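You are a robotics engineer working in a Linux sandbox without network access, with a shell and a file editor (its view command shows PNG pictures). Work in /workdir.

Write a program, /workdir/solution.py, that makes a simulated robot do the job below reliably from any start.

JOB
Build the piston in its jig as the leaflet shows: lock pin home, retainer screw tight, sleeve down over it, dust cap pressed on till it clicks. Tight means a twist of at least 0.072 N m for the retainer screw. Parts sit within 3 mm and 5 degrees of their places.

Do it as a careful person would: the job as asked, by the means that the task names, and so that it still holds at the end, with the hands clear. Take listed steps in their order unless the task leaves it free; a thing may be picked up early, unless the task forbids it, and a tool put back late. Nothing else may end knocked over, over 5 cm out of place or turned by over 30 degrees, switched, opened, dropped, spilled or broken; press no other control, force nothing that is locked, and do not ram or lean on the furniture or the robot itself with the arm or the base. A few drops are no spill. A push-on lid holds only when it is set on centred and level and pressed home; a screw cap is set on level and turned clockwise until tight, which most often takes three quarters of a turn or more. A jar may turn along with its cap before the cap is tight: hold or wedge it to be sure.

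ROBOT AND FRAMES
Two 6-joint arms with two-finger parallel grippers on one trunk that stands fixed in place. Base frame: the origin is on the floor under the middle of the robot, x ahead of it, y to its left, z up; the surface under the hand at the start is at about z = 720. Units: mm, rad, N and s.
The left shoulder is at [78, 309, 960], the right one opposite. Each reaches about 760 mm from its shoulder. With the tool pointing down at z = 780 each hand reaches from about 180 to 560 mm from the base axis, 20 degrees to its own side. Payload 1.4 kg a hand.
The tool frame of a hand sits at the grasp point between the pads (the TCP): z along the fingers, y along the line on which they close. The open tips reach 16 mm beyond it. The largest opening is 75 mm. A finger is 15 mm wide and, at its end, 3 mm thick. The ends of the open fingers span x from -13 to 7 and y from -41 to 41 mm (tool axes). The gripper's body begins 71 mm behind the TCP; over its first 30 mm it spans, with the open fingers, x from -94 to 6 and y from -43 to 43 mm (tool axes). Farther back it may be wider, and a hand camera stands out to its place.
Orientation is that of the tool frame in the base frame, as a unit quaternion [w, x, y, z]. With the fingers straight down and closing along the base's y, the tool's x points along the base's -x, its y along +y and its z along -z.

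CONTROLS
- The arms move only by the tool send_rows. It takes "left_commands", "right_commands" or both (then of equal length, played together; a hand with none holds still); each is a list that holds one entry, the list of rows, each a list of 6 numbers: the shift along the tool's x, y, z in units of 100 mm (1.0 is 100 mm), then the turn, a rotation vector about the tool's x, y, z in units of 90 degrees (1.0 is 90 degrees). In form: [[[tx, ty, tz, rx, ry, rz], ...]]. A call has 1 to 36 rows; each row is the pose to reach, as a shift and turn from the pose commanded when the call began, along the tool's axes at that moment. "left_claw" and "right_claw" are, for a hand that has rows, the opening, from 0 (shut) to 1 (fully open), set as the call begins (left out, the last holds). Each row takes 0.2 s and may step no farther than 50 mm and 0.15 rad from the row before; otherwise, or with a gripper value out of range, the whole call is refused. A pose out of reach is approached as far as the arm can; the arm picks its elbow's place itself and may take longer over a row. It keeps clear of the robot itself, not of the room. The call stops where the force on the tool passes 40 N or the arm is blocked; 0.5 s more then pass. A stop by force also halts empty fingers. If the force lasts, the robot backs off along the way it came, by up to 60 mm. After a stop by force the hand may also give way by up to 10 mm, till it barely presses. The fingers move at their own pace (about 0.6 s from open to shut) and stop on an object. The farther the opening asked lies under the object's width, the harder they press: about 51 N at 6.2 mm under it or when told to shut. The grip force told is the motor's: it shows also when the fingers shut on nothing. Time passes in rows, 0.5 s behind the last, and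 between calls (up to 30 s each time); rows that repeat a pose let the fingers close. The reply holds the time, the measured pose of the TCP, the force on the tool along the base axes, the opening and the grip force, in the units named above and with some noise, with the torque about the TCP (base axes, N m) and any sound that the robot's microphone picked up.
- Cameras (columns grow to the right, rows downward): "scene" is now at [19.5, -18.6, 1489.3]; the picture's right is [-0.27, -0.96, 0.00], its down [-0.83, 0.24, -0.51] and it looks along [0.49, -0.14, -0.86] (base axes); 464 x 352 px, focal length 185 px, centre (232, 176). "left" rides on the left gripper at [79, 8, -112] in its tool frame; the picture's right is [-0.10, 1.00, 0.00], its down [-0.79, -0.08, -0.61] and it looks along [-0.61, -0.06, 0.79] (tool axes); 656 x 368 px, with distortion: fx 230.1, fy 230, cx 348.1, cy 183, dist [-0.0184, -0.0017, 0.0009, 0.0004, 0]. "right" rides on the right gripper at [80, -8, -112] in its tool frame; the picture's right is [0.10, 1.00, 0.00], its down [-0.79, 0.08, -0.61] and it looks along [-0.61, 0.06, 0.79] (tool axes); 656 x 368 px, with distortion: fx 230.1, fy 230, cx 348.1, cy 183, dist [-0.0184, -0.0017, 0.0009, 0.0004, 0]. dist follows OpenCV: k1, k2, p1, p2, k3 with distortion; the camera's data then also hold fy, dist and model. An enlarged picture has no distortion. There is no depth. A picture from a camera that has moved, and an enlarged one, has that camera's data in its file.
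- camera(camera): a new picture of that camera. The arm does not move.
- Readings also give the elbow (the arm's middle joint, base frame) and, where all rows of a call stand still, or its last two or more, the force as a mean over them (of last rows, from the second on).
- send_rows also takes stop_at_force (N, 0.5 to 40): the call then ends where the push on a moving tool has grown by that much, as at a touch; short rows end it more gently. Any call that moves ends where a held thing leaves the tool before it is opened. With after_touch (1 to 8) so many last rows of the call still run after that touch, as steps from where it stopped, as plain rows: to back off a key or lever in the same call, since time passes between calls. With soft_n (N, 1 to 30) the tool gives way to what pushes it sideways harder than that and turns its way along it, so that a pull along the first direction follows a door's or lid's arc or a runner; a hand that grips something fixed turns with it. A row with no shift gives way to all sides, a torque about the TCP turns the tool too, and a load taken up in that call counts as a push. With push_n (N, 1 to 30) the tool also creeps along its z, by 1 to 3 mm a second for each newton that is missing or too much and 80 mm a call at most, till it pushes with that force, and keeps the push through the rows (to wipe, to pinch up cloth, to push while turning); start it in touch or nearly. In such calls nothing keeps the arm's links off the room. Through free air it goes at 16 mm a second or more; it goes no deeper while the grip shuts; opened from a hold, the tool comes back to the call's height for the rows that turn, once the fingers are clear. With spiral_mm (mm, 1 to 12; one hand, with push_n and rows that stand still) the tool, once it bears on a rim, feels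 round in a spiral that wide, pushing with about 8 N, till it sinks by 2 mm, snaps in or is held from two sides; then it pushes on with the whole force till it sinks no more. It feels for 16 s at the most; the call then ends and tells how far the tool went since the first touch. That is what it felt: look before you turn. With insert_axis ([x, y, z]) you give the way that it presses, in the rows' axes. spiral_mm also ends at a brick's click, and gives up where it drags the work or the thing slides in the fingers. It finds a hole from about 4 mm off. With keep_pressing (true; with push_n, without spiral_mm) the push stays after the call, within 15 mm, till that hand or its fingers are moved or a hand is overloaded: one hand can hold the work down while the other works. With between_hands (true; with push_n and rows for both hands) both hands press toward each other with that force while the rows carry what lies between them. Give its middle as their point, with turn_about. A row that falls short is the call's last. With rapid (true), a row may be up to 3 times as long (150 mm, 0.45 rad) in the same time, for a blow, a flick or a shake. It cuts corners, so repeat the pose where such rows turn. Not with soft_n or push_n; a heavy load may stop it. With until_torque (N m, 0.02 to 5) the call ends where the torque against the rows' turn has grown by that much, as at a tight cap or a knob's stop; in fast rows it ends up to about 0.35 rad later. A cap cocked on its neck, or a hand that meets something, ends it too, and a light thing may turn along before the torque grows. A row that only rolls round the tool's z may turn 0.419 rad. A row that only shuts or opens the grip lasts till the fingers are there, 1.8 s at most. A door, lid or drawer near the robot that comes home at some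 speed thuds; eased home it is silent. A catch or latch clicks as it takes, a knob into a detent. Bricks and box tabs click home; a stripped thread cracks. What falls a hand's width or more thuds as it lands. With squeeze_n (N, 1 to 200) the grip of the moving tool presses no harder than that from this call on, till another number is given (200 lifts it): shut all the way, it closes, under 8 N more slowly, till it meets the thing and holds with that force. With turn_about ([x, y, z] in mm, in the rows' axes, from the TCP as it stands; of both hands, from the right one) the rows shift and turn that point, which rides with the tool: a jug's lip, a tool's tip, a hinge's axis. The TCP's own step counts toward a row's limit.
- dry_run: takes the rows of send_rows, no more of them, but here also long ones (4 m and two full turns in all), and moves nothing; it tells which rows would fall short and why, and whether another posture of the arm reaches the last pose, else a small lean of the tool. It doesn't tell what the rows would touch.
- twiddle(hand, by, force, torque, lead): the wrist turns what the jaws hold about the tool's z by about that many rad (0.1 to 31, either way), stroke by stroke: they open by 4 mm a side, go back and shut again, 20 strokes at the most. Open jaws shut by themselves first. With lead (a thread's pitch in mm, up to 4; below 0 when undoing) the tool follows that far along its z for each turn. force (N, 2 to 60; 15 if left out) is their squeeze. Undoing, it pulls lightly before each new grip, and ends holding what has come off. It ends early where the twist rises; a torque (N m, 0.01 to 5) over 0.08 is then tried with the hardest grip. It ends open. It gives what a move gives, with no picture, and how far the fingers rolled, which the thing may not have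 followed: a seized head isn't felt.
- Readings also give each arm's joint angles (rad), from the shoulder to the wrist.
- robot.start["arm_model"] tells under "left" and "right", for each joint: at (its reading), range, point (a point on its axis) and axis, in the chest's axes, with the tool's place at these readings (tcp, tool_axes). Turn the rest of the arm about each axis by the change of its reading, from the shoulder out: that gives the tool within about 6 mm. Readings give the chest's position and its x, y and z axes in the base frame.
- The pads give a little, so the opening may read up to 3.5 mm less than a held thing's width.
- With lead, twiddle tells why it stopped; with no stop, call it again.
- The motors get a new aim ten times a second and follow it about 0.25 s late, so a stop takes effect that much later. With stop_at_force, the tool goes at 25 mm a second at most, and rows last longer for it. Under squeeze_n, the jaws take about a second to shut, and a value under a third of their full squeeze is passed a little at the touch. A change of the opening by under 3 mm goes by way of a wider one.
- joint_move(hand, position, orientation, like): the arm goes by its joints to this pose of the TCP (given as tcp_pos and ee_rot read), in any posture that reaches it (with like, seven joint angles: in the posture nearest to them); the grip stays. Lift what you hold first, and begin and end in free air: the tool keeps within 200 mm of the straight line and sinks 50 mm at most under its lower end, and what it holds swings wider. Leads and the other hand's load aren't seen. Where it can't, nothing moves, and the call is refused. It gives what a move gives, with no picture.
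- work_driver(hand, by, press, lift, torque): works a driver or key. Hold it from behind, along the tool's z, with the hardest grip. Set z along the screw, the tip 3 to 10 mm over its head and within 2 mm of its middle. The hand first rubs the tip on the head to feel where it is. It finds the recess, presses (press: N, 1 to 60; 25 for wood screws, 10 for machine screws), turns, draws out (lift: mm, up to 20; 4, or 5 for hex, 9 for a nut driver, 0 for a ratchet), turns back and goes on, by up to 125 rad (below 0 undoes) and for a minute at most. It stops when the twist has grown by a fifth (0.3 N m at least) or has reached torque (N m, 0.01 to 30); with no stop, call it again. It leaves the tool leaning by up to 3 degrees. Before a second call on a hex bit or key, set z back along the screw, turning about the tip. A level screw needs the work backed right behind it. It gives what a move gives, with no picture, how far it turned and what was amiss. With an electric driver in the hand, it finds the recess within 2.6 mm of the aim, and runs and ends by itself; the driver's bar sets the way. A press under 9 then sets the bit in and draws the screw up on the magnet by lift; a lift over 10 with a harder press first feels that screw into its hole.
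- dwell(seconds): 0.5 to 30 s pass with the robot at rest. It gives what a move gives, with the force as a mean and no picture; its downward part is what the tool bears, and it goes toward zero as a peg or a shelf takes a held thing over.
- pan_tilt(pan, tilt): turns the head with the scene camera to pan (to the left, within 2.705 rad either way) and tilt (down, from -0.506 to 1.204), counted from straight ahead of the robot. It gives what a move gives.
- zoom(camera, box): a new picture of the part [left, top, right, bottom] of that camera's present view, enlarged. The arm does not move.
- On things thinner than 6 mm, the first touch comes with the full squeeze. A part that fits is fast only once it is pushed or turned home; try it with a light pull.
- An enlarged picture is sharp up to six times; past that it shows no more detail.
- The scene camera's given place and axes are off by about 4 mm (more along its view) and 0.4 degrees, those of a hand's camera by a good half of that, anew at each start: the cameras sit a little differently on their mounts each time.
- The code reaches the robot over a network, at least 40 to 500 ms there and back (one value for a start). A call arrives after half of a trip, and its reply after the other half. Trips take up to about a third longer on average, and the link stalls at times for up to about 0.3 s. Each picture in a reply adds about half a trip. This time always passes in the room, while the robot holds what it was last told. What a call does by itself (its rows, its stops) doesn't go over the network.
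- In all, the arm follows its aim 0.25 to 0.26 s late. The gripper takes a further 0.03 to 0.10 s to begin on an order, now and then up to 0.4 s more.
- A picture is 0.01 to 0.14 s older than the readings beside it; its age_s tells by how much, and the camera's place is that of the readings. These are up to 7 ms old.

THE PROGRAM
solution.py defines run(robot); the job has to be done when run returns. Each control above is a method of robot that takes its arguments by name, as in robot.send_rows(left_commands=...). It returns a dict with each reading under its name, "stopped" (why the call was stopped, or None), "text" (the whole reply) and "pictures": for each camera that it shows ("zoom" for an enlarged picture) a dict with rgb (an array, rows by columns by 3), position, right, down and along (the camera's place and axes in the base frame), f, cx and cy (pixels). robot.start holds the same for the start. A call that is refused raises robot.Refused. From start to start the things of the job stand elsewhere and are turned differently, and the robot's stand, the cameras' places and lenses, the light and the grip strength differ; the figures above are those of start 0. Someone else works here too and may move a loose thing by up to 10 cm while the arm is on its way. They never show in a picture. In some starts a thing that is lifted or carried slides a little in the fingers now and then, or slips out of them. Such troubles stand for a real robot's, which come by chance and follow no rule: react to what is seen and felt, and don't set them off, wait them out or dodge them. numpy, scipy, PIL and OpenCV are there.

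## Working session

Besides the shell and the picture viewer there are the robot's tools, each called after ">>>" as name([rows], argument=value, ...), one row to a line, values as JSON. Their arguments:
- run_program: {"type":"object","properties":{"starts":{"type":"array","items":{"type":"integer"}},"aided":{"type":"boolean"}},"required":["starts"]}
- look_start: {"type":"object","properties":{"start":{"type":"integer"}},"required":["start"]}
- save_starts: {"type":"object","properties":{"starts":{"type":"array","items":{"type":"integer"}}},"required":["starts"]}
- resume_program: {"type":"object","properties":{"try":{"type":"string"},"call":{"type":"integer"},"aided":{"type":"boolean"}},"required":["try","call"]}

Start 0 reads:
clock: 0.0
left_tcp_pos: [278.3, 439.2, 966.0]
left_ee_rot: [-0.008, -0.005, 1.0, -0.002]
left_force: [0.8, 0.1, 0.1]
left_moment: [-0.01, 0.03, 0.02]
left_gripper_width: 75.0
left_grip_force: 0.1
left_joint angles: [-0.487, 0.112, 0.0, 1.766, 1.279, 1.576, -0.476]
left_elbow: [105.2, 321.1, 1223.5]
right_tcp_pos: [295.0, -151.2, 1015.3]
right_ee_rot: [-0.007, -0.003, 1.0, 0.003]
right_force: [-0.1, 0.2, 0.4]
right_moment: [-0.01, -0.02, 0.01]
right_gripper_width: 74.9
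right_grip_force: 0.1
right_joint angles: [0.485, 0.187, 0.0, 1.484, 1.482, 1.559, 0.476]
right_elbow: [119.4, -269.2, 1219.5]
chest position: [0.0, 0.1, 959.9]
chest axes: [[1.0, 0.0, 0.0], [0.0, 1.0, 0.0], [0.0, 0.0, 1.0]]
head pan, tilt: [-0.278, 1.035]
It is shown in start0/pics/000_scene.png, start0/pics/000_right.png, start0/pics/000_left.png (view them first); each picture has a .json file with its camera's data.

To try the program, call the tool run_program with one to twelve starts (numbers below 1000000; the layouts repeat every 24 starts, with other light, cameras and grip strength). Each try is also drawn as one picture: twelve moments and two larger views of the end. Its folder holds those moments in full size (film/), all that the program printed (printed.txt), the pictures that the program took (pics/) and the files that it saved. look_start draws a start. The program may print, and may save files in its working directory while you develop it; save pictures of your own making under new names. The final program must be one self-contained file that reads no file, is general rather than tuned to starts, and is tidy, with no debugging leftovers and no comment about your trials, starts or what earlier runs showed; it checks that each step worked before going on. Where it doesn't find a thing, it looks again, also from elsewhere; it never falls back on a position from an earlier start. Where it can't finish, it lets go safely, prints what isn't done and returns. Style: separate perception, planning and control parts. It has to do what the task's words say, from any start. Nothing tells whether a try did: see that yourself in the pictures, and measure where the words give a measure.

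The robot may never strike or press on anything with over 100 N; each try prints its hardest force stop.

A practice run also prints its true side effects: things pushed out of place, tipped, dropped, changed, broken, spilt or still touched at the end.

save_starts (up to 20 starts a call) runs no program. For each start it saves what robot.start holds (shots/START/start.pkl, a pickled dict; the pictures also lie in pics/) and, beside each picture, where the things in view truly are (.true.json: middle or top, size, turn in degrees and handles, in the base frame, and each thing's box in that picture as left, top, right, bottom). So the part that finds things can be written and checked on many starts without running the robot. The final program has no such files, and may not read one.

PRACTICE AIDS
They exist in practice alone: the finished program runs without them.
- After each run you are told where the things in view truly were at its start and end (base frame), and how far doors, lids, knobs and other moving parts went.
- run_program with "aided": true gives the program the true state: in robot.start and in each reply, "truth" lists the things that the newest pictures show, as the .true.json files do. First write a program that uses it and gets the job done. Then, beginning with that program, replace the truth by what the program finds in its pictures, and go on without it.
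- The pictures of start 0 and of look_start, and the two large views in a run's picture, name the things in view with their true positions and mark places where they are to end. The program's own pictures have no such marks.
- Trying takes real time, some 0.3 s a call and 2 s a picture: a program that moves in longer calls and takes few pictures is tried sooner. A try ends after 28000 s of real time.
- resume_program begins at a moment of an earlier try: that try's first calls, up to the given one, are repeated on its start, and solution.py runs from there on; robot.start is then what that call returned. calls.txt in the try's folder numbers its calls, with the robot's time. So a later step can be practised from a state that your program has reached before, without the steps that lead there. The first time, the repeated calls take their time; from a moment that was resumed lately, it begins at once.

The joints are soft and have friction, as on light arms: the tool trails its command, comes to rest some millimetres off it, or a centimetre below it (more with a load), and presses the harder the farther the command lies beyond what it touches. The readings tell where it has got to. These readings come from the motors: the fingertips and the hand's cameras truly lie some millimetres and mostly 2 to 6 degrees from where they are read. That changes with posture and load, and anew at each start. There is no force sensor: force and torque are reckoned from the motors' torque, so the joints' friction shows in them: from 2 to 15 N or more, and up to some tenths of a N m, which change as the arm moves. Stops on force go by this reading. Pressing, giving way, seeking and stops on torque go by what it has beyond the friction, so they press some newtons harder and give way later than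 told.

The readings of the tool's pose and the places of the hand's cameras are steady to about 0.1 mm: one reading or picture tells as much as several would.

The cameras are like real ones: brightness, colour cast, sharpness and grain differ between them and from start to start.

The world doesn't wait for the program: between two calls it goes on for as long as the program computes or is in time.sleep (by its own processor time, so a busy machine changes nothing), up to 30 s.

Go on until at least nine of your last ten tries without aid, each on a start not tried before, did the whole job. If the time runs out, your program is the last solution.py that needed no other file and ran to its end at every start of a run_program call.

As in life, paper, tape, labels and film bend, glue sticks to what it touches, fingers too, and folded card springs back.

```bash
cd /workdir; ls -laR . | head -50; cat start0/pics/*.json; nproc; free -g; python3 -V
```

```text
.:
total 16
drwxr-xr-x  4 agent agent 4096 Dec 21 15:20 .
drwxr-xr-x 22 root  root  4096 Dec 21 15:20 ..
drwxr-xr-x  2 agent agent 4096 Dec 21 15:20 pics
drwxr-xr-x  3 agent agent 4096 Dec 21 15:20 start0

./pics:
total 8
drwxr-xr-x 2 agent agent 4096 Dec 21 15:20 .
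drwxr-xr-x 4 agent agent 4096 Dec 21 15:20 ..

./start0:
total 12
drwxr-xr-x 3 agent agent 4096 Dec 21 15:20 .
drwxr-xr-x 4 agent agent 4096 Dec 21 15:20 ..
drwxr-xr-x 2 agent agent 4096 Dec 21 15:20 pics

./start0/pics:
total 772
drwxr-xr-x 2 agent agent   4096 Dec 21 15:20 .
drwxr-xr-x 3 agent agent   4096 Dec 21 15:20 ..
-rw-r--r-- 1 agent agent    275 Jan  1  1970 000_left.json
-rw-r--r-- 1 agent agent 267224 Jan  1  1970 000_left.png
-rw-r--r-- 1 agent agent    276 Jan  1  1970 000_right.json
-rw-r--r-- 1 agent agent 272700 Jan  1  1970 000_right.png
-rw-r--r-- 1 agent agent    194 Jan  1  1970 000_scene.json
-rw-r--r-- 1 agent agent 223609 Jan  1  1970 000_scene.png
{"position": [200.6, 446.8, 1079.0], "right": [0.087, 0.9962, -0.003], "down": [0.7973, -0.0678, 0.5998], "along": [0.5973, -0.0546, -0.8002], "f": 230.1, "cx": 348.1, "cy": 183.0, "fy": 230.0, "dist": [-0.0184, -0.0017, 0.0009, 0.0004, 0], "model": "radial", "age_s": 0.038}{"position": [217.5, -159.9, 1128.0], "right": [-0.1047, 0.9944, 0.0093], "down": [0.7946, 0.0781, 0.6021], "along": [0.5981, 0.0704, -0.7983], "f": 230.1, "cx": 348.1, "cy": 183.0, "fy": 230.0, "dist": [-0.0184, -0.0017, 0.0009, 0.0004, 0], "model": "radial", "age_s": 0.042}{"position": [19.5, -18.6, 1489.3], "right": [-0.2739, -0.9618, 0.0], "down": [-0.8271, 0.2355, -0.5103], "along": [0.4908, -0.1398, -0.86], "f": 185.3, "cx": 232.0, "cy": 176.0, "age_s": 0.018}2
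               total        used        free      shared  buff/cache   available
Mem:               3           0           3           0           0           3
Swap:              0           0           0
Python 3.13.15
```

View /workdir/start0/pics/000_scene.png

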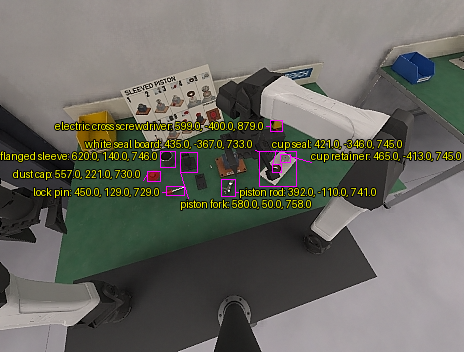

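View /workdir/start0/pics/000_right.png

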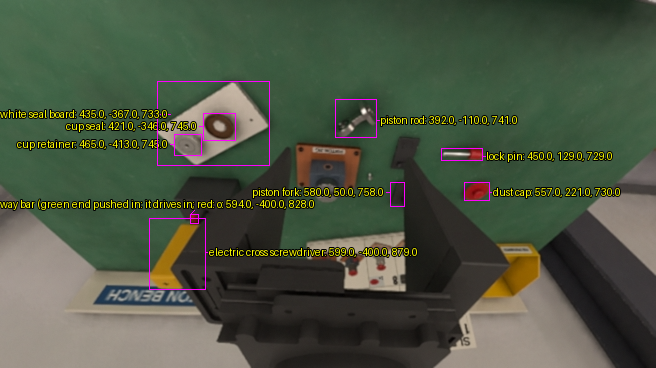

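View /workdir/start0/pics/000_left.png

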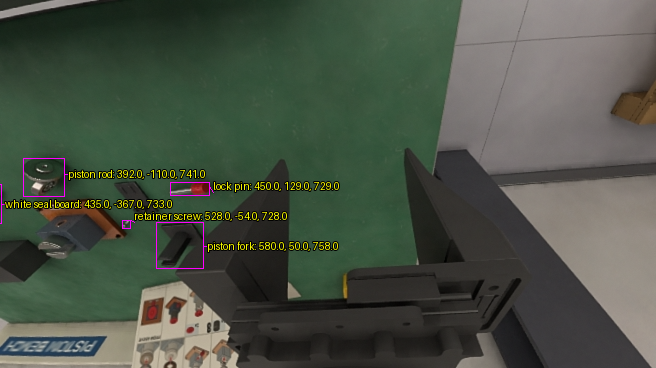

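>>> save_starts(starts=[0,1,2,3,4,5,6,7,8,9,10,11])

```text
shots/0: start.pkl, pics/000_scene.true.json, pics/000_right.true.json, pics/000_left.true.json
shots/1: start.pkl, pics/000_scene.true.json, pics/000_right.true.json, pics/000_left.true.json
shots/2: start.pkl, pics/000_scene.true.json, pics/000_right.true.json, pics/000_left.true.json
shots/3: start.pkl, pics/000_scene.true.json, pics/000_right.true.json, pics/000_left.true.json
shots/4: start.pkl, pics/000_scene.true.json, pics/000_right.true.json, pics/000_left.true.json
shots/5: start.pkl, pics/000_scene.true.json, pics/000_right.true.json, pics/000_left.true.json
shots/6: start.pkl, pics/000_scene.true.json, pics/000_right.true.json, pics/000_left.true.json
shots/7: start.pkl, pics/000_scene.true.json, pics/000_right.true.json, pics/000_left.true.json
shots/8: start.pkl, pics/000_scene.true.json, pics/000_right.true.json, pics/000_left.true.json
shots/9: start.pkl, pics/000_scene.true.json, pics/000_right.true.json, pics/000_left.true.json
shots/10: start.pkl, pics/000_scene.true.json, pics/000_right.true.json, pics/000_left.true.json
shots/11: start.pkl, pics/000_scene.true.json, pics/000_right.true.json, pics/000_left.true.json
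```

>>> look_start(start=1)

```text
clock: 0.0
left_tcp_pos: [297.0, 404.9, 967.4]
left_ee_rot: [-0.007, -0.005, 1.0, 0.004]
left_force: [0.6, -0.4, 0.8]
left_moment: [0.02, 0.0, 0.0]
left_gripper_width: 74.9
left_grip_force: 0.0
left_joint angles: [-0.351, 0.117, 0.0, 1.754, 1.281, 1.583, -0.34]
left_elbow: [109.3, 317.6, 1221.1]
right_tcp_pos: [312.0, -241.1, 990.3]
right_ee_rot: [-0.001, -0.003, 1.0, 0.004]
right_force: [0.2, 0.6, 0.3]
right_moment: [0.01, 0.01, 0.0]
right_gripper_width: 74.9
right_grip_force: 0.0
right_joint angles: [0.192, 0.112, 0.0, 1.667, 1.361, 1.562, 0.187]
right_elbow: [109.3, -293.0, 1221.1]
chest position: [-0.1, -0.1, 960.0]
chest axes: [[1.0, 0.0, 0.0], [0.0, 1.0, 0.0], [0.0, 0.0, 1.0]]
head pan, tilt: [-0.25, 0.995]
pictures: runs/002_start1/pics/000_scene.png, runs/002_start1/pics/000_right.png, runs/002_start1/pics/000_left.png
```

```bash
cd /workdir; cat shots/0/pics/000_scene.true.json; echo; cat shots/0/pics/000_right.true.json; echo; python3 -c "
import pickle
d=pickle.load(open('shots/0/start.pkl','rb'))
for k,v in d.items():
    if k=='pictures':
        for c,p in v.items(): print(c,{a:(b if a!='rgb' else b.shape) for a,b in p.items()})
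    else: print(k,':',v)
"; pip list 2>/dev/null
```

```text
{"time_s": 0.0, "things": [{"name": "piston rod", "centre": [392.0, -110.0, 741.0], "size": [47.0, 47.0, 78.0], "yaw": 134.0, "tilt": 86, "foot_top_z": [715.0, 768.0], "box": [221, 179, 235, 196]}, {"name": "lock pin", "centre": [450.0, 129.0, 729.0], "size": [22.0, 80.0, 22.0], "yaw": -172.0, "tilt": 6, "foot_top_z": [714.0, 744.0], "box": [166, 186, 184, 195]}, {"name": "cup seal", "centre": [421.0, -346.0, 745.0], "size": [49.0, 49.0, 7.0], "yaw": -57.0, "tilt": 0, "foot_top_z": [742.0, 749.0], "box": [272, 164, 281, 172]}, {"name": "cup retainer", "centre": [465.0, -413.0, 745.0], "size": [44.0, 44.0, 8.0], "yaw": -57.0, "tilt": 0, "foot_top_z": [741.0, 749.0], "box": [280, 154, 290, 162]}, {"name": "flanged sleeve", "centre": [620.0, 140.0, 746.0], "size": [59.0, 59.0, 52.0], "yaw": -94.0, "tilt": 0, "foot_top_z": [720.0, 772.0], "box": [160, 151, 175, 167]}, {"name": "retainer screw", "centre": [528.0, -54.0, 728.0], "size": [9.0, 9.0, 16.0], "yaw": 20.0, "tilt": 0, "foot_top_z": [720.0, 735.0]}, {"name": "dust cap", "centre": [557.0, 221.0, 730.0], "size": [59.0, 58.0, 19.0], "yaw": 96.0, "tilt": 0, "foot_top_z": [720.0, 739.0], "box": [147, 171, 160, 181]}, {"name": "white seal board", "centre": [435.0, -367.0, 733.0], "size": [190.0, 90.0, 26.0], "yaw": -57.0, "tilt": 0, "foot_top_z": [720.0, 746.0], "box": [259, 151, 296, 186]}, {"name": "electric cross screwdriver", "centre": [599.0, -400.0, 879.0], "size": [42.0, 42.0, 134.0], "yaw": -90.0, "tilt": 0, "foot_top_z": [812.0, 946.0], "box": [270, 120, 282, 131]}, {"name": "way bar (green end pushed in: it drives in; red: o", "centre": [594.0, -400.0, 828.0], "moves": "slides", "axis": [-1.0, 0.0, -0.01], "now": 5.0, "shut_open": [-5.0, 5.0]}, {"name":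 "piston fork", "centre": [580.0, 50.0, 758.0], "size": [72.0, 72.0, 76.0], "yaw": -90.0, "tilt": 0, "foot_top_z": [720.0, 796.0], "box": [180, 152, 197, 172]}]}
{"time_s": 0.0, "things": [{"name": "piston rod", "centre": [392.0, -110.0, 741.0], "size": [47.0, 47.0, 78.0], "yaw": 134.0, "tilt": 86, "foot_top_z": [715.0, 768.0], "box": [335, 99, 376, 137]}, {"name": "lock pin", "centre": [450.0, 129.0, 729.0], "size": [22.0, 80.0, 22.0], "yaw": -172.0, "tilt": 6, "foot_top_z": [714.0, 744.0], "box": [441, 148, 482, 160]}, {"name": "cup seal", "centre": [421.0, -346.0, 745.0], "size": [49.0, 49.0, 7.0], "yaw": -57.0, "tilt": 0, "foot_top_z": [742.0, 749.0], "box": [203, 113, 235, 140]}, {"name": "cup retainer", "centre": [465.0, -413.0, 745.0], "size": [44.0, 44.0, 8.0], "yaw": -57.0, "tilt": 0, "foot_top_z": [741.0, 749.0], "box": [174, 134, 201, 155]}, {"name": "flanged sleeve", "centre": [620.0, 140.0, 746.0], "size": [59.0, 59.0, 52.0], "yaw": -94.0, "tilt": 0, "foot_top_z": [720.0, 772.0]}, {"name": "retainer screw", "centre": [528.0, -54.0, 728.0], "size": [9.0, 9.0, 16.0], "yaw": 20.0, "tilt": 0, "foot_top_z": [720.0, 735.0]}, {"name": "dust cap", "centre": [557.0, 221.0, 730.0], "size": [59.0, 58.0, 19.0], "yaw": 96.0, "tilt": 0, "foot_top_z": [720.0, 739.0], "box": [464, 182, 489, 200]}, {"name": "white seal board", "centre": [435.0, -367.0, 733.0], "size": [190.0, 90.0, 26.0], "yaw": -57.0, "tilt": 0, "foot_top_z": [720.0, 746.0], "box": [157, 81, 269, 165]}, {"name": "electric cross screwdriver", "centre": [599.0, -400.0, 879.0], "size": [42.0, 42.0, 134.0], "yaw": -90.0, "tilt": 0, "foot_top_z": [812.0, 946.0], "box": [149, 218, 205, 289]}, {"name": "way bar (green end pushed in: it drives in; red: o", "centre": [594.0, -400.0, 828.0], "moves": "slides", "axis":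 [-1.0, 0.0, -0.01], "now": 5.0, "shut_open": [-5.0, 5.0], "box": [190, 214, 198, 223]}, {"name": "piston fork", "centre": [580.0, 50.0, 758.0], "size": [72.0, 72.0, 76.0], "yaw": -90.0, "tilt": 0, "foot_top_z": [720.0, 796.0], "box": [390, 182, 404, 206]}]}
stopped : None
text : clock: 0.0
left_tcp_pos: [278.3, 439.2, 966.0]
left_ee_rot: [-0.008, -0.005, 1.0, -0.002]
left_force: [0.8, 0.1, 0.1]
left_moment: [-0.01, 0.03, 0.02]
left_gripper_width: 75.0
left_grip_force: 0.1
left_joint angles: [-0.487, 0.112, 0.0, 1.766, 1.279, 1.576, -0.476]
left_elbow: [105.2, 321.1, 1223.5]
right_tcp_pos: [295.0, -151.2, 1015.3]
right_ee_rot: [-0.007, -0.003, 1.0, 0.003]
right_force: [-0.1, 0.2, 0.4]
right_moment: [-0.01, -0.02, 0.01]
right_gripper_width: 74.9
right_grip_force: 0.1
right_joint angles: [0.485, 0.187, 0.0, 1.484, 1.482, 1.559, 0.476]
right_elbow: [119.4, -269.2, 1219.5]
chest position: [0.0, 0.1, 959.9]
chest axes: [[1.0, 0.0, 0.0], [0.0, 1.0, 0.0], [0.0, 0.0, 1.0]]
head pan, tilt: [-0.278, 1.035]
clock : 0.0
left_tcp_pos : [278.3, 439.2, 966.0]
left_ee_rot : [-0.008, -0.005, 1.0, -0.002]
left_force : [0.8, 0.1, 0.1]
left_moment : [-0.01, 0.03, 0.02]
left_gripper_width : 75.0
left_grip_force : 0.1
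left_joint angles : [-0.487, 0.112, 0.0, 1.766, 1.279, 1.576, -0.476]
left_elbow : [105.2, 321.1, 1223.5]
right_tcp_pos : [295.0, -151.2, 1015.3]
right_ee_rot : [-0.007, -0.003, 1.0, 0.003]
right_force : [-0.1, 0.2, 0.4]
right_moment : [-0.01, -0.02, 0.01]
right_gripper_width : 74.9
right_grip_force : 0.1
right_joint angles : [0.485, 0.187, 0.0, 1.484, 1.482, 1.559, 0.476]
right_elbow : [119.4, -269.2, 1219.5]
chest position : [0.0, 0.1, 959.9]
chest axes : [[1.0, 0.0, 0.0], [0.0, 1.0, 0.0], [0.0, 0.0, 1.0]]
head pan, tilt : [-0.278, 1.035]
scene {'position': array([  19.5,  -18.6, 1489.3]), 'right': array([-0.2739, -0.9618,  0.    ]), 'down': array([-0.8271,  0.2355, -0.5103]), 'along': array([ 0.4908, -0.1398, -0.86  ]), 'f': 185.3, 'cx': 232.0, 'cy': 176.0, 'age_s': 0.018, 'rgb': (352, 464, 3)}
right {'position': array([ 217.5, -159.9, 1128. ]), 'right': array([-0.1047,  0.9944,  0.0093]), 'down': array([0.7946, 0.0781, 0.6021]), 'along': array([ 0.5981,  0.0704, -0.7983]), 'f': 230.1, 'cx': 348.1, 'cy': 183.0, 'fy': 230.0, 'dist': array([-0.0184, -0.0017,  0.0009,  0.0004,  0.    ]), 'model': 'radial', 'age_s': 0.042, 'rgb': (368, 656, 3)}
left {'position': array([ 200.6,  446.8, 1079. ]), 'right': array([ 0.087 ,  0.9962, -0.003 ]), 'down': array([ 0.7973, -0.0678,  0.5998]), 'along': array([ 0.5973, -0.0546, -0.8002]), 'f': 230.1, 'cx': 348.1, 'cy': 183.0, 'fy': 230.0, 'dist': array([-0.0184, -0.0017,  0.0009,  0.0004,  0.    ]), 'model': 'radial', 'age_s': 0.038, 'rgb': (368, 656, 3)}
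arm_model : {'left': {'at': [-0.4866, 0.1117, 0.0, 1.7661, 1.27968, 1.57533, -0.47578], 'range': [[-2.58309, 3.01942], [-1.53589, 2.05949], [0.0, 0.0], [0.03491, 3.05433], [-1.53589, 1.53589], [0.03491, 3.10669], [-2.05949, 2.05949]], 'point': [[60.0, 300.0, -40.9], [77.7, 309.3, 0.0], [77.7, 309.3, 0.0], [103.7, 323.1, 262.4], [326.2, 440.8, 245.5], [360.0, 458.7, 170.9], [324.5, 440.1, 136.2]], 'axis': [[0.0, 0.0, -1.0], [-0.4676, 0.8839, 0.0], [0.0, 0.0, 0.0], [-0.4676, 0.8839, 0.0], [-0.4676, 0.8839, 0.0], [0.8838, 0.4675, -0.016], [0.0163, 0.0035, 0.9999]], 'slides': [False, False, False, False, False, False, False], 'tcp': [278.4, 439.2, 5.9], 'tool_axes': [[-0.9998, -0.0108, 0.0163], [-0.0109, 0.9999, -0.0033], [-0.0163, -0.0035, -0.9999]]}, 'right': {'at': [0.4845, 0.1864, 0.0, 1.48283, 1.48196, 1.5591, 0.47682], 'range': [[-2.58309, 3.01942], [-1.53589, 2.05949], [0.0, 0.0], [0.03491, 3.05433], [-1.53589, 1.53589], [0.03491, 3.10669], [-2.05949, 2.05949]], 'point': [[60.0, -300.0, -40.9], [77.7, -290.7, 0.0], [77.7, -290.7, 0.0], [121.0, -267.9, 259.4], [341.9, -151.5, 295.1], [376.3, -133.5, 220.7], [340.8, -151.7, 185.8]], 'axis': [[0.0, 0.0, 1.0], [-0.4658, 0.8849, 0.0], [0.0, 0.0, 0.0], [-0.4658, 0.8849, 0.0], [-0.4658, 0.8849, 0.0], [-0.8848, -0.4658, 0.0097], [-0.014, 0.0058, -0.9999]], 'slides': [False, False, False, False, False, False, False], 'tcp': [295.0, -151.3, 55.4], 'tool_axes': [[-0.9999, -0.0077, 0.0139], [-0.0076, 1.0, 0.0059], [-0.014, 0.0058, -0.9999]]}}
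```

View /workdir/runs/002_start1/pics/000_scene.png

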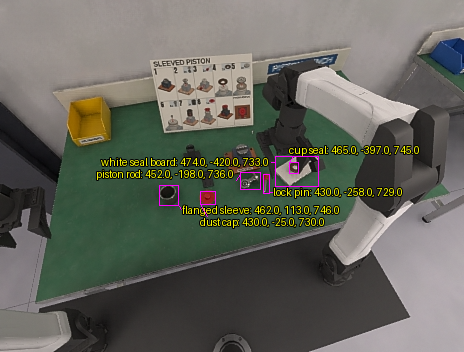

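```bash
cd /workdir; cat > solution.py <<'EOF'
import numpy as np
from PIL import Image
def run(robot):
    print(robot.start.get("truth"))
    def z(name, cam, box):
        r = robot.zoom(camera=cam, box=box)
        p = r["pictures"]["zoom"]
        print(name, p["rgb"].shape, {k:v for k,v in p.items() if k!='rgb'}, r["clock"] if "clock" in r else None)
        Image.fromarray(p["rgb"]).save(name+".png")
    z("leaf","scene",[145,52,260,139])
    z("leafa","scene",[148,56,205,99])
    z("leafb","scene",[198,56,255,99])
    z("leafc","scene",[150,94,207,137])
    z("leafd","scene",[198,94,255,137])
    z("parts","scene",[150,110,330,230])
    z("jig","scene",[215,110,292,168])
    z("p1","scene",[150,145,227,213])
    z("p2","scene",[235,145,325,213])
EOF
```

```text
(no output)
```

>>> run_program(starts=[1], aided=true)

```text
start 1: the program ran to its end; ended at 6 s after 9 calls; force stops 0; side effects: none; picture: runs/003_start1/film.png
truly, at the start (base frame, mm): piston rod middle [452.0, -198.0, 736.0], turned 14.0 degrees; lock pin middle [430.0, -258.0, 729.0], turned 67.0 degrees; cup seal middle [465.0, -397.0, 745.0], turned -69.0 degrees; cup retainer middle [493.0, -472.0, 745.0], turned -69.0 degrees; flanged sleeve middle [462.0, 113.0, 746.0], turned -157.0 degrees; dust cap middle [430.0, -25.0, 730.0], turned 72.0 degrees; white seal board middle [474.0, -420.0, 733.0], turned -69.0 degrees; electric cross screwdriver middle [649.0, -450.0, 879.0], turned -90.0 degrees
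truly, at the end (base frame, mm): piston rod middle [452.0, -198.0, 736.0], turned 14.0 degrees; lock pin middle [430.0, -258.0, 729.0], turned 67.0 degrees; cup seal middle [465.0, -397.0, 745.0], turned -69.0 degrees; cup retainer middle [493.0, -472.0, 745.0], turned -69.0 degrees; flanged sleeve middle [462.0, 113.0, 746.0], turned -157.0 degrees; dust cap middle [430.0, -25.0, 730.0], turned 72.0 degrees; white seal board middle [474.0, -420.0, 733.0], turned -69.0 degrees; electric cross screwdriver middle [649.0, -450.0, 879.0], turned -90.0 degrees
.0, 746.0]}, {'name': 'electric cross screwdriver', 'centre': [649.0, -450.0, 879.0], 'size': [42.0, 42.0, 134.0], 'yaw': -90.0, 'tilt': 0, 'foot_top_z': [812.0, 946.0]}]
leaf (352, 464, 3) {'position': array([  22.5,  -17.5, 1492.1]), 'right': array([-0.2478, -0.9688,  0.    ]), 'down': array([-0.8125,  0.2079, -0.5446]), 'along': array([ 0.5276, -0.135 , -0.8387]), 'f': 908.1, 'cx': 351.0, 'cy': 500.8, 'age_s': 0.032} None
leafa (352, 464, 3) {'position': array([  22.5,  -17.5, 1492.1]), 'right': array([-0.2478, -0.9688,  0.    ]), 'down': array([-0.8125,  0.2079, -0.5446]), 'along': array([ 0.5276, -0.135 , -0.8387]), 'f': 1832.2, 'cx': 683.8, 'cy': 977.8, 'age_s': 0.035} None
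leafb (352, 464, 3) {'position': array([  22.5,  -17.5, 1492.1]), 'right': array([-0.2478, -0.9688,  0.    ]), 'down': array([-0.8125,  0.2079, -0.5446]), 'along': array([ 0.5276, -0.135 , -0.8387]), 'f': 1832.2, 'cx': 276.8, 'cy': 977.8, 'age_s': 0.018} None
leafc (352, 464, 3) {'position': array([  22.5,  -17.5, 1492.1]), 'right': array([-0.2478, -0.9688,  0.    ]), 'down': array([-0.8125,  0.2079, -0.5446]), 'along': array([ 0.5276, -0.135 , -0.8387]), 'f': 1832.2, 'cx': 667.5, 'cy': 668.5, 'age_s': 0.018} None
leafd (352, 464, 3) {'position': array([  22.5,  -17.5, 1492.1]), 'right': array([-0.2478, -0.9688,  0.    ]), 'down': array([-0.8125,  0.2079, -0.5446]), 'along': array([ 0.5276, -0.135 , -0.8387]), 'f': 1832.2, 'cx': 276.8, 'cy': 668.5, 'age_s': 0.025} None
parts (352, 464, 3) {'position': array([  22.5,  -17.5, 1492.1]), 'right': array([-0.2478, -0.9688,  0.    ]), 'down': array([-0.8125,  0.2079, -0.5446]), 'along': array([ 0.5276, -0.135 , -0.8387]), 'f': 580.2, 'cx': 211.4, 'cy': 191.5, 'age_s': 0.035} None
jig (352, 464, 3) {'position': array([  22.5,  -17.5, 1492.1]), 'right': array([-0.2478, -0.9688,  0.    ]), 'down': array([-0.8125,  0.2079, -0.5446]), 'along': array([ 0.5276, -0.135 , -0.8387]), 'f': 1356.3, 'cx': 102.4, 'cy': 399.0, 'age_s': 0.039} None
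p1 (352, 464, 3) {'position': array([  22.5,  -17.5, 1492.1]), 'right': array([-0.2478, -0.9688,  0.    ]), 'down': array([-0.8125,  0.2079, -0.5446]), 'along': array([ 0.5276, -0.135 , -0.8387]), 'f': 1165.1, 'cx': 457.2, 'cy': 160.5, 'age_s': 0.032} None
p2 (352, 464, 3) {'position': array([  22.5,  -17.5, 1492.1]), 'right': array([-0.2478, -0.9688,  0.    ]), 'down': array([-0.8125,  0.2079, -0.5446]), 'along': array([ 0.5276, -0.135 , -0.8387]), 'f': 1160.4, 'cx': -15.5, 'cy': 160.5, 'age_s': 0.035} None
```

```bash
cd /workdir; ls -R runs/003_start1; cat runs/003_start1/calls.txt; cat > mont.py <<'EOF'
import sys
from PIL import Image
def mont(files, out, cols=2, scale=1.0):
    ims=[Image.open(f).convert('RGB') if isinstance(f,str) else f for f in files]
    ims=[i.resize((int(i.width*scale),int(i.height*scale)),Image.LANCZOS) for i in ims]
    w=max(i.width for i in ims);h=max(i.height for i in ims)
    rows=(len(ims)+cols-1)//cols
    M=Image.new('RGB',(w*cols,h*rows))
    for k,i in enumerate(ims): M.paste(i,((k%cols)*w,(k//cols)*h))
    M.save(out)
if __name__=='__main__':
    mont(sys.argv[4:],sys.argv[1],int(sys.argv[2]),float(sys.argv[3]))
EOF
cd runs/003_start1; D=$(dirname $(find . -name leafa.png)); python3 ../../mont.py /tmp/a.png 2 1.7 $D/leafa.png $D/leafb.png $D/leafc.png $D/leafd.png; python3 ../../mont.py /tmp/b.png 2 1.5 $D/parts.png $D/jig.png $D/p1.png $D/p2.png
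```

```text
runs/003_start1:
calls.txt
film
film.png
jig.png
leaf.png
leafa.png
leafb.png
leafc.png
leafd.png
p1.png
p2.png
parts.png
pics
printed.txt
solution.py

runs/003_start1/film:
00_0s.png
01_0s.png
02_0s.png
03_6s.png
04_6s.png
05_6s.png
06_6s.png
07_6s.png
08_6s.png
09_6s.png
10_6s.png
11_6s.png

runs/003_start1/pics:
000_left.json
000_left.png
000_right.json
000_right.png
000_scene.json
000_scene.png
001_zoom.json
001_zoom.png
002_zoom.json
002_zoom.png
003_zoom.json
003_zoom.png
004_zoom.json
004_zoom.png
005_zoom.json
005_zoom.png
006_zoom.json
006_zoom.png
007_zoom.json
007_zoom.png
008_zoom.json
008_zoom.png
009_zoom.json
009_zoom.png
1 0.2 s zoom
2 0.9 s zoom
3 1.6 s zoom
4 2.2 s zoom
5 2.8 s zoom
6 3.4 s zoom
7 4.1 s zoom
8 4.6 s zoom
9 5.3 s zoom
```

View /tmp/a.png

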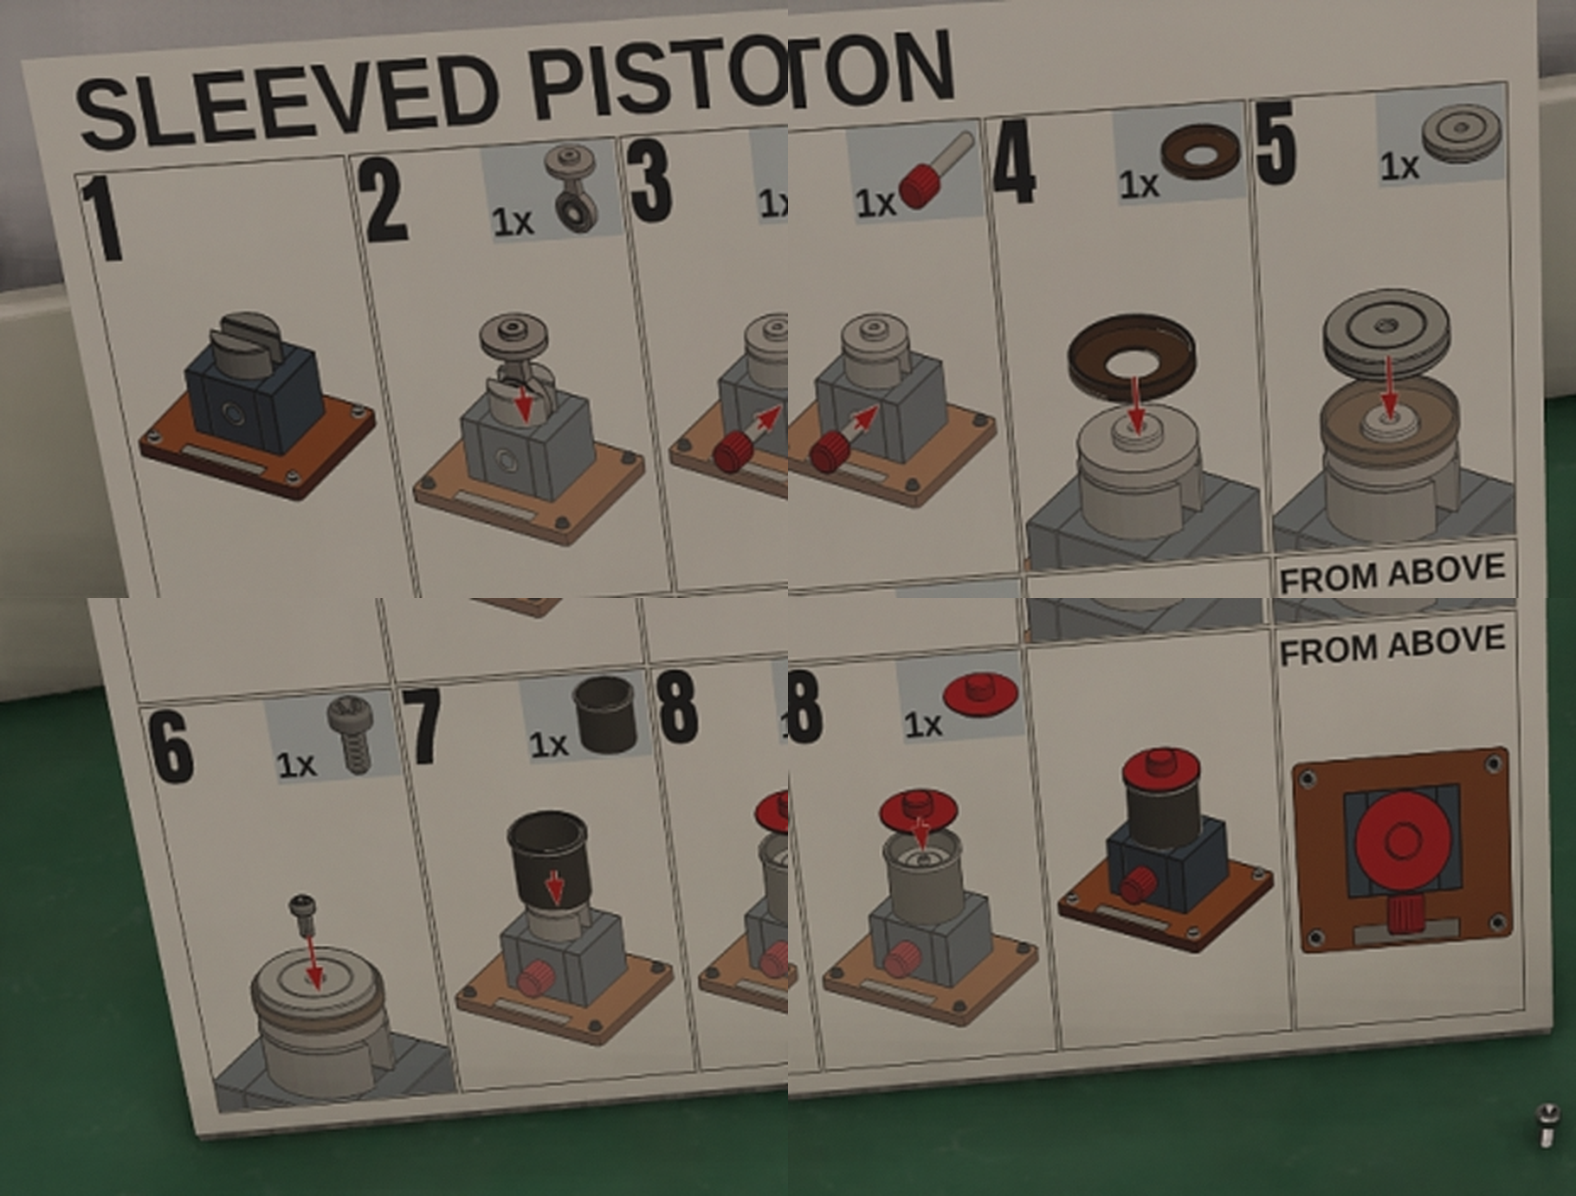

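View /tmp/b.png

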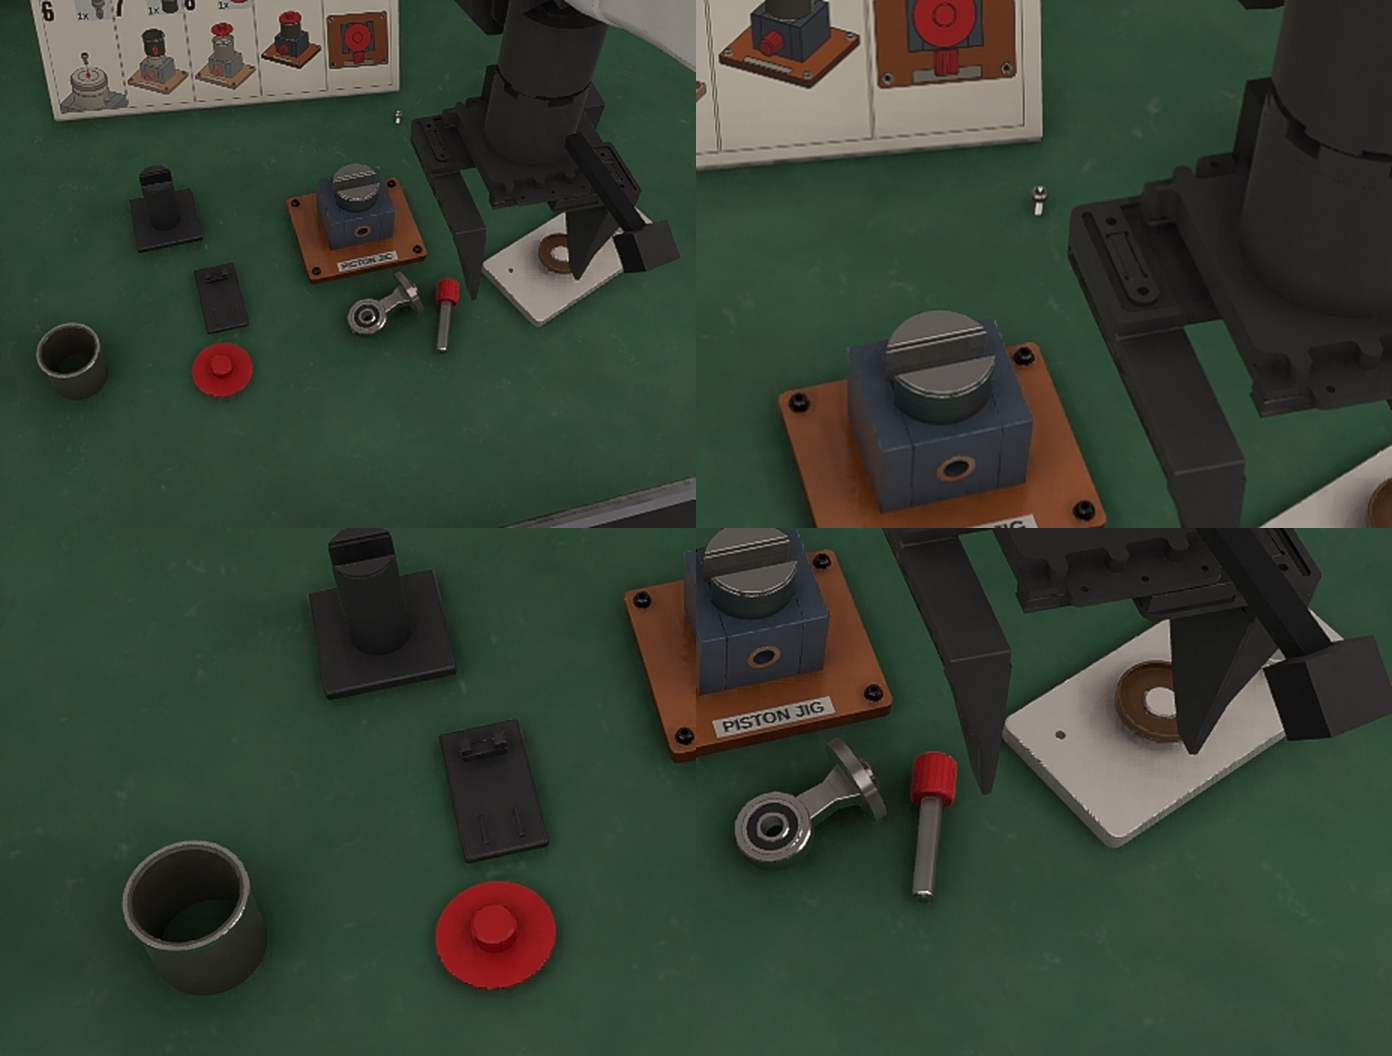

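>>> save_starts(starts=[24,25])

```text
shots/24: start.pkl, pics/000_scene.true.json, pics/000_right.true.json, pics/000_left.true.json
shots/25: start.pkl, pics/000_scene.true.json, pics/000_right.true.json, pics/000_left.true.json
```

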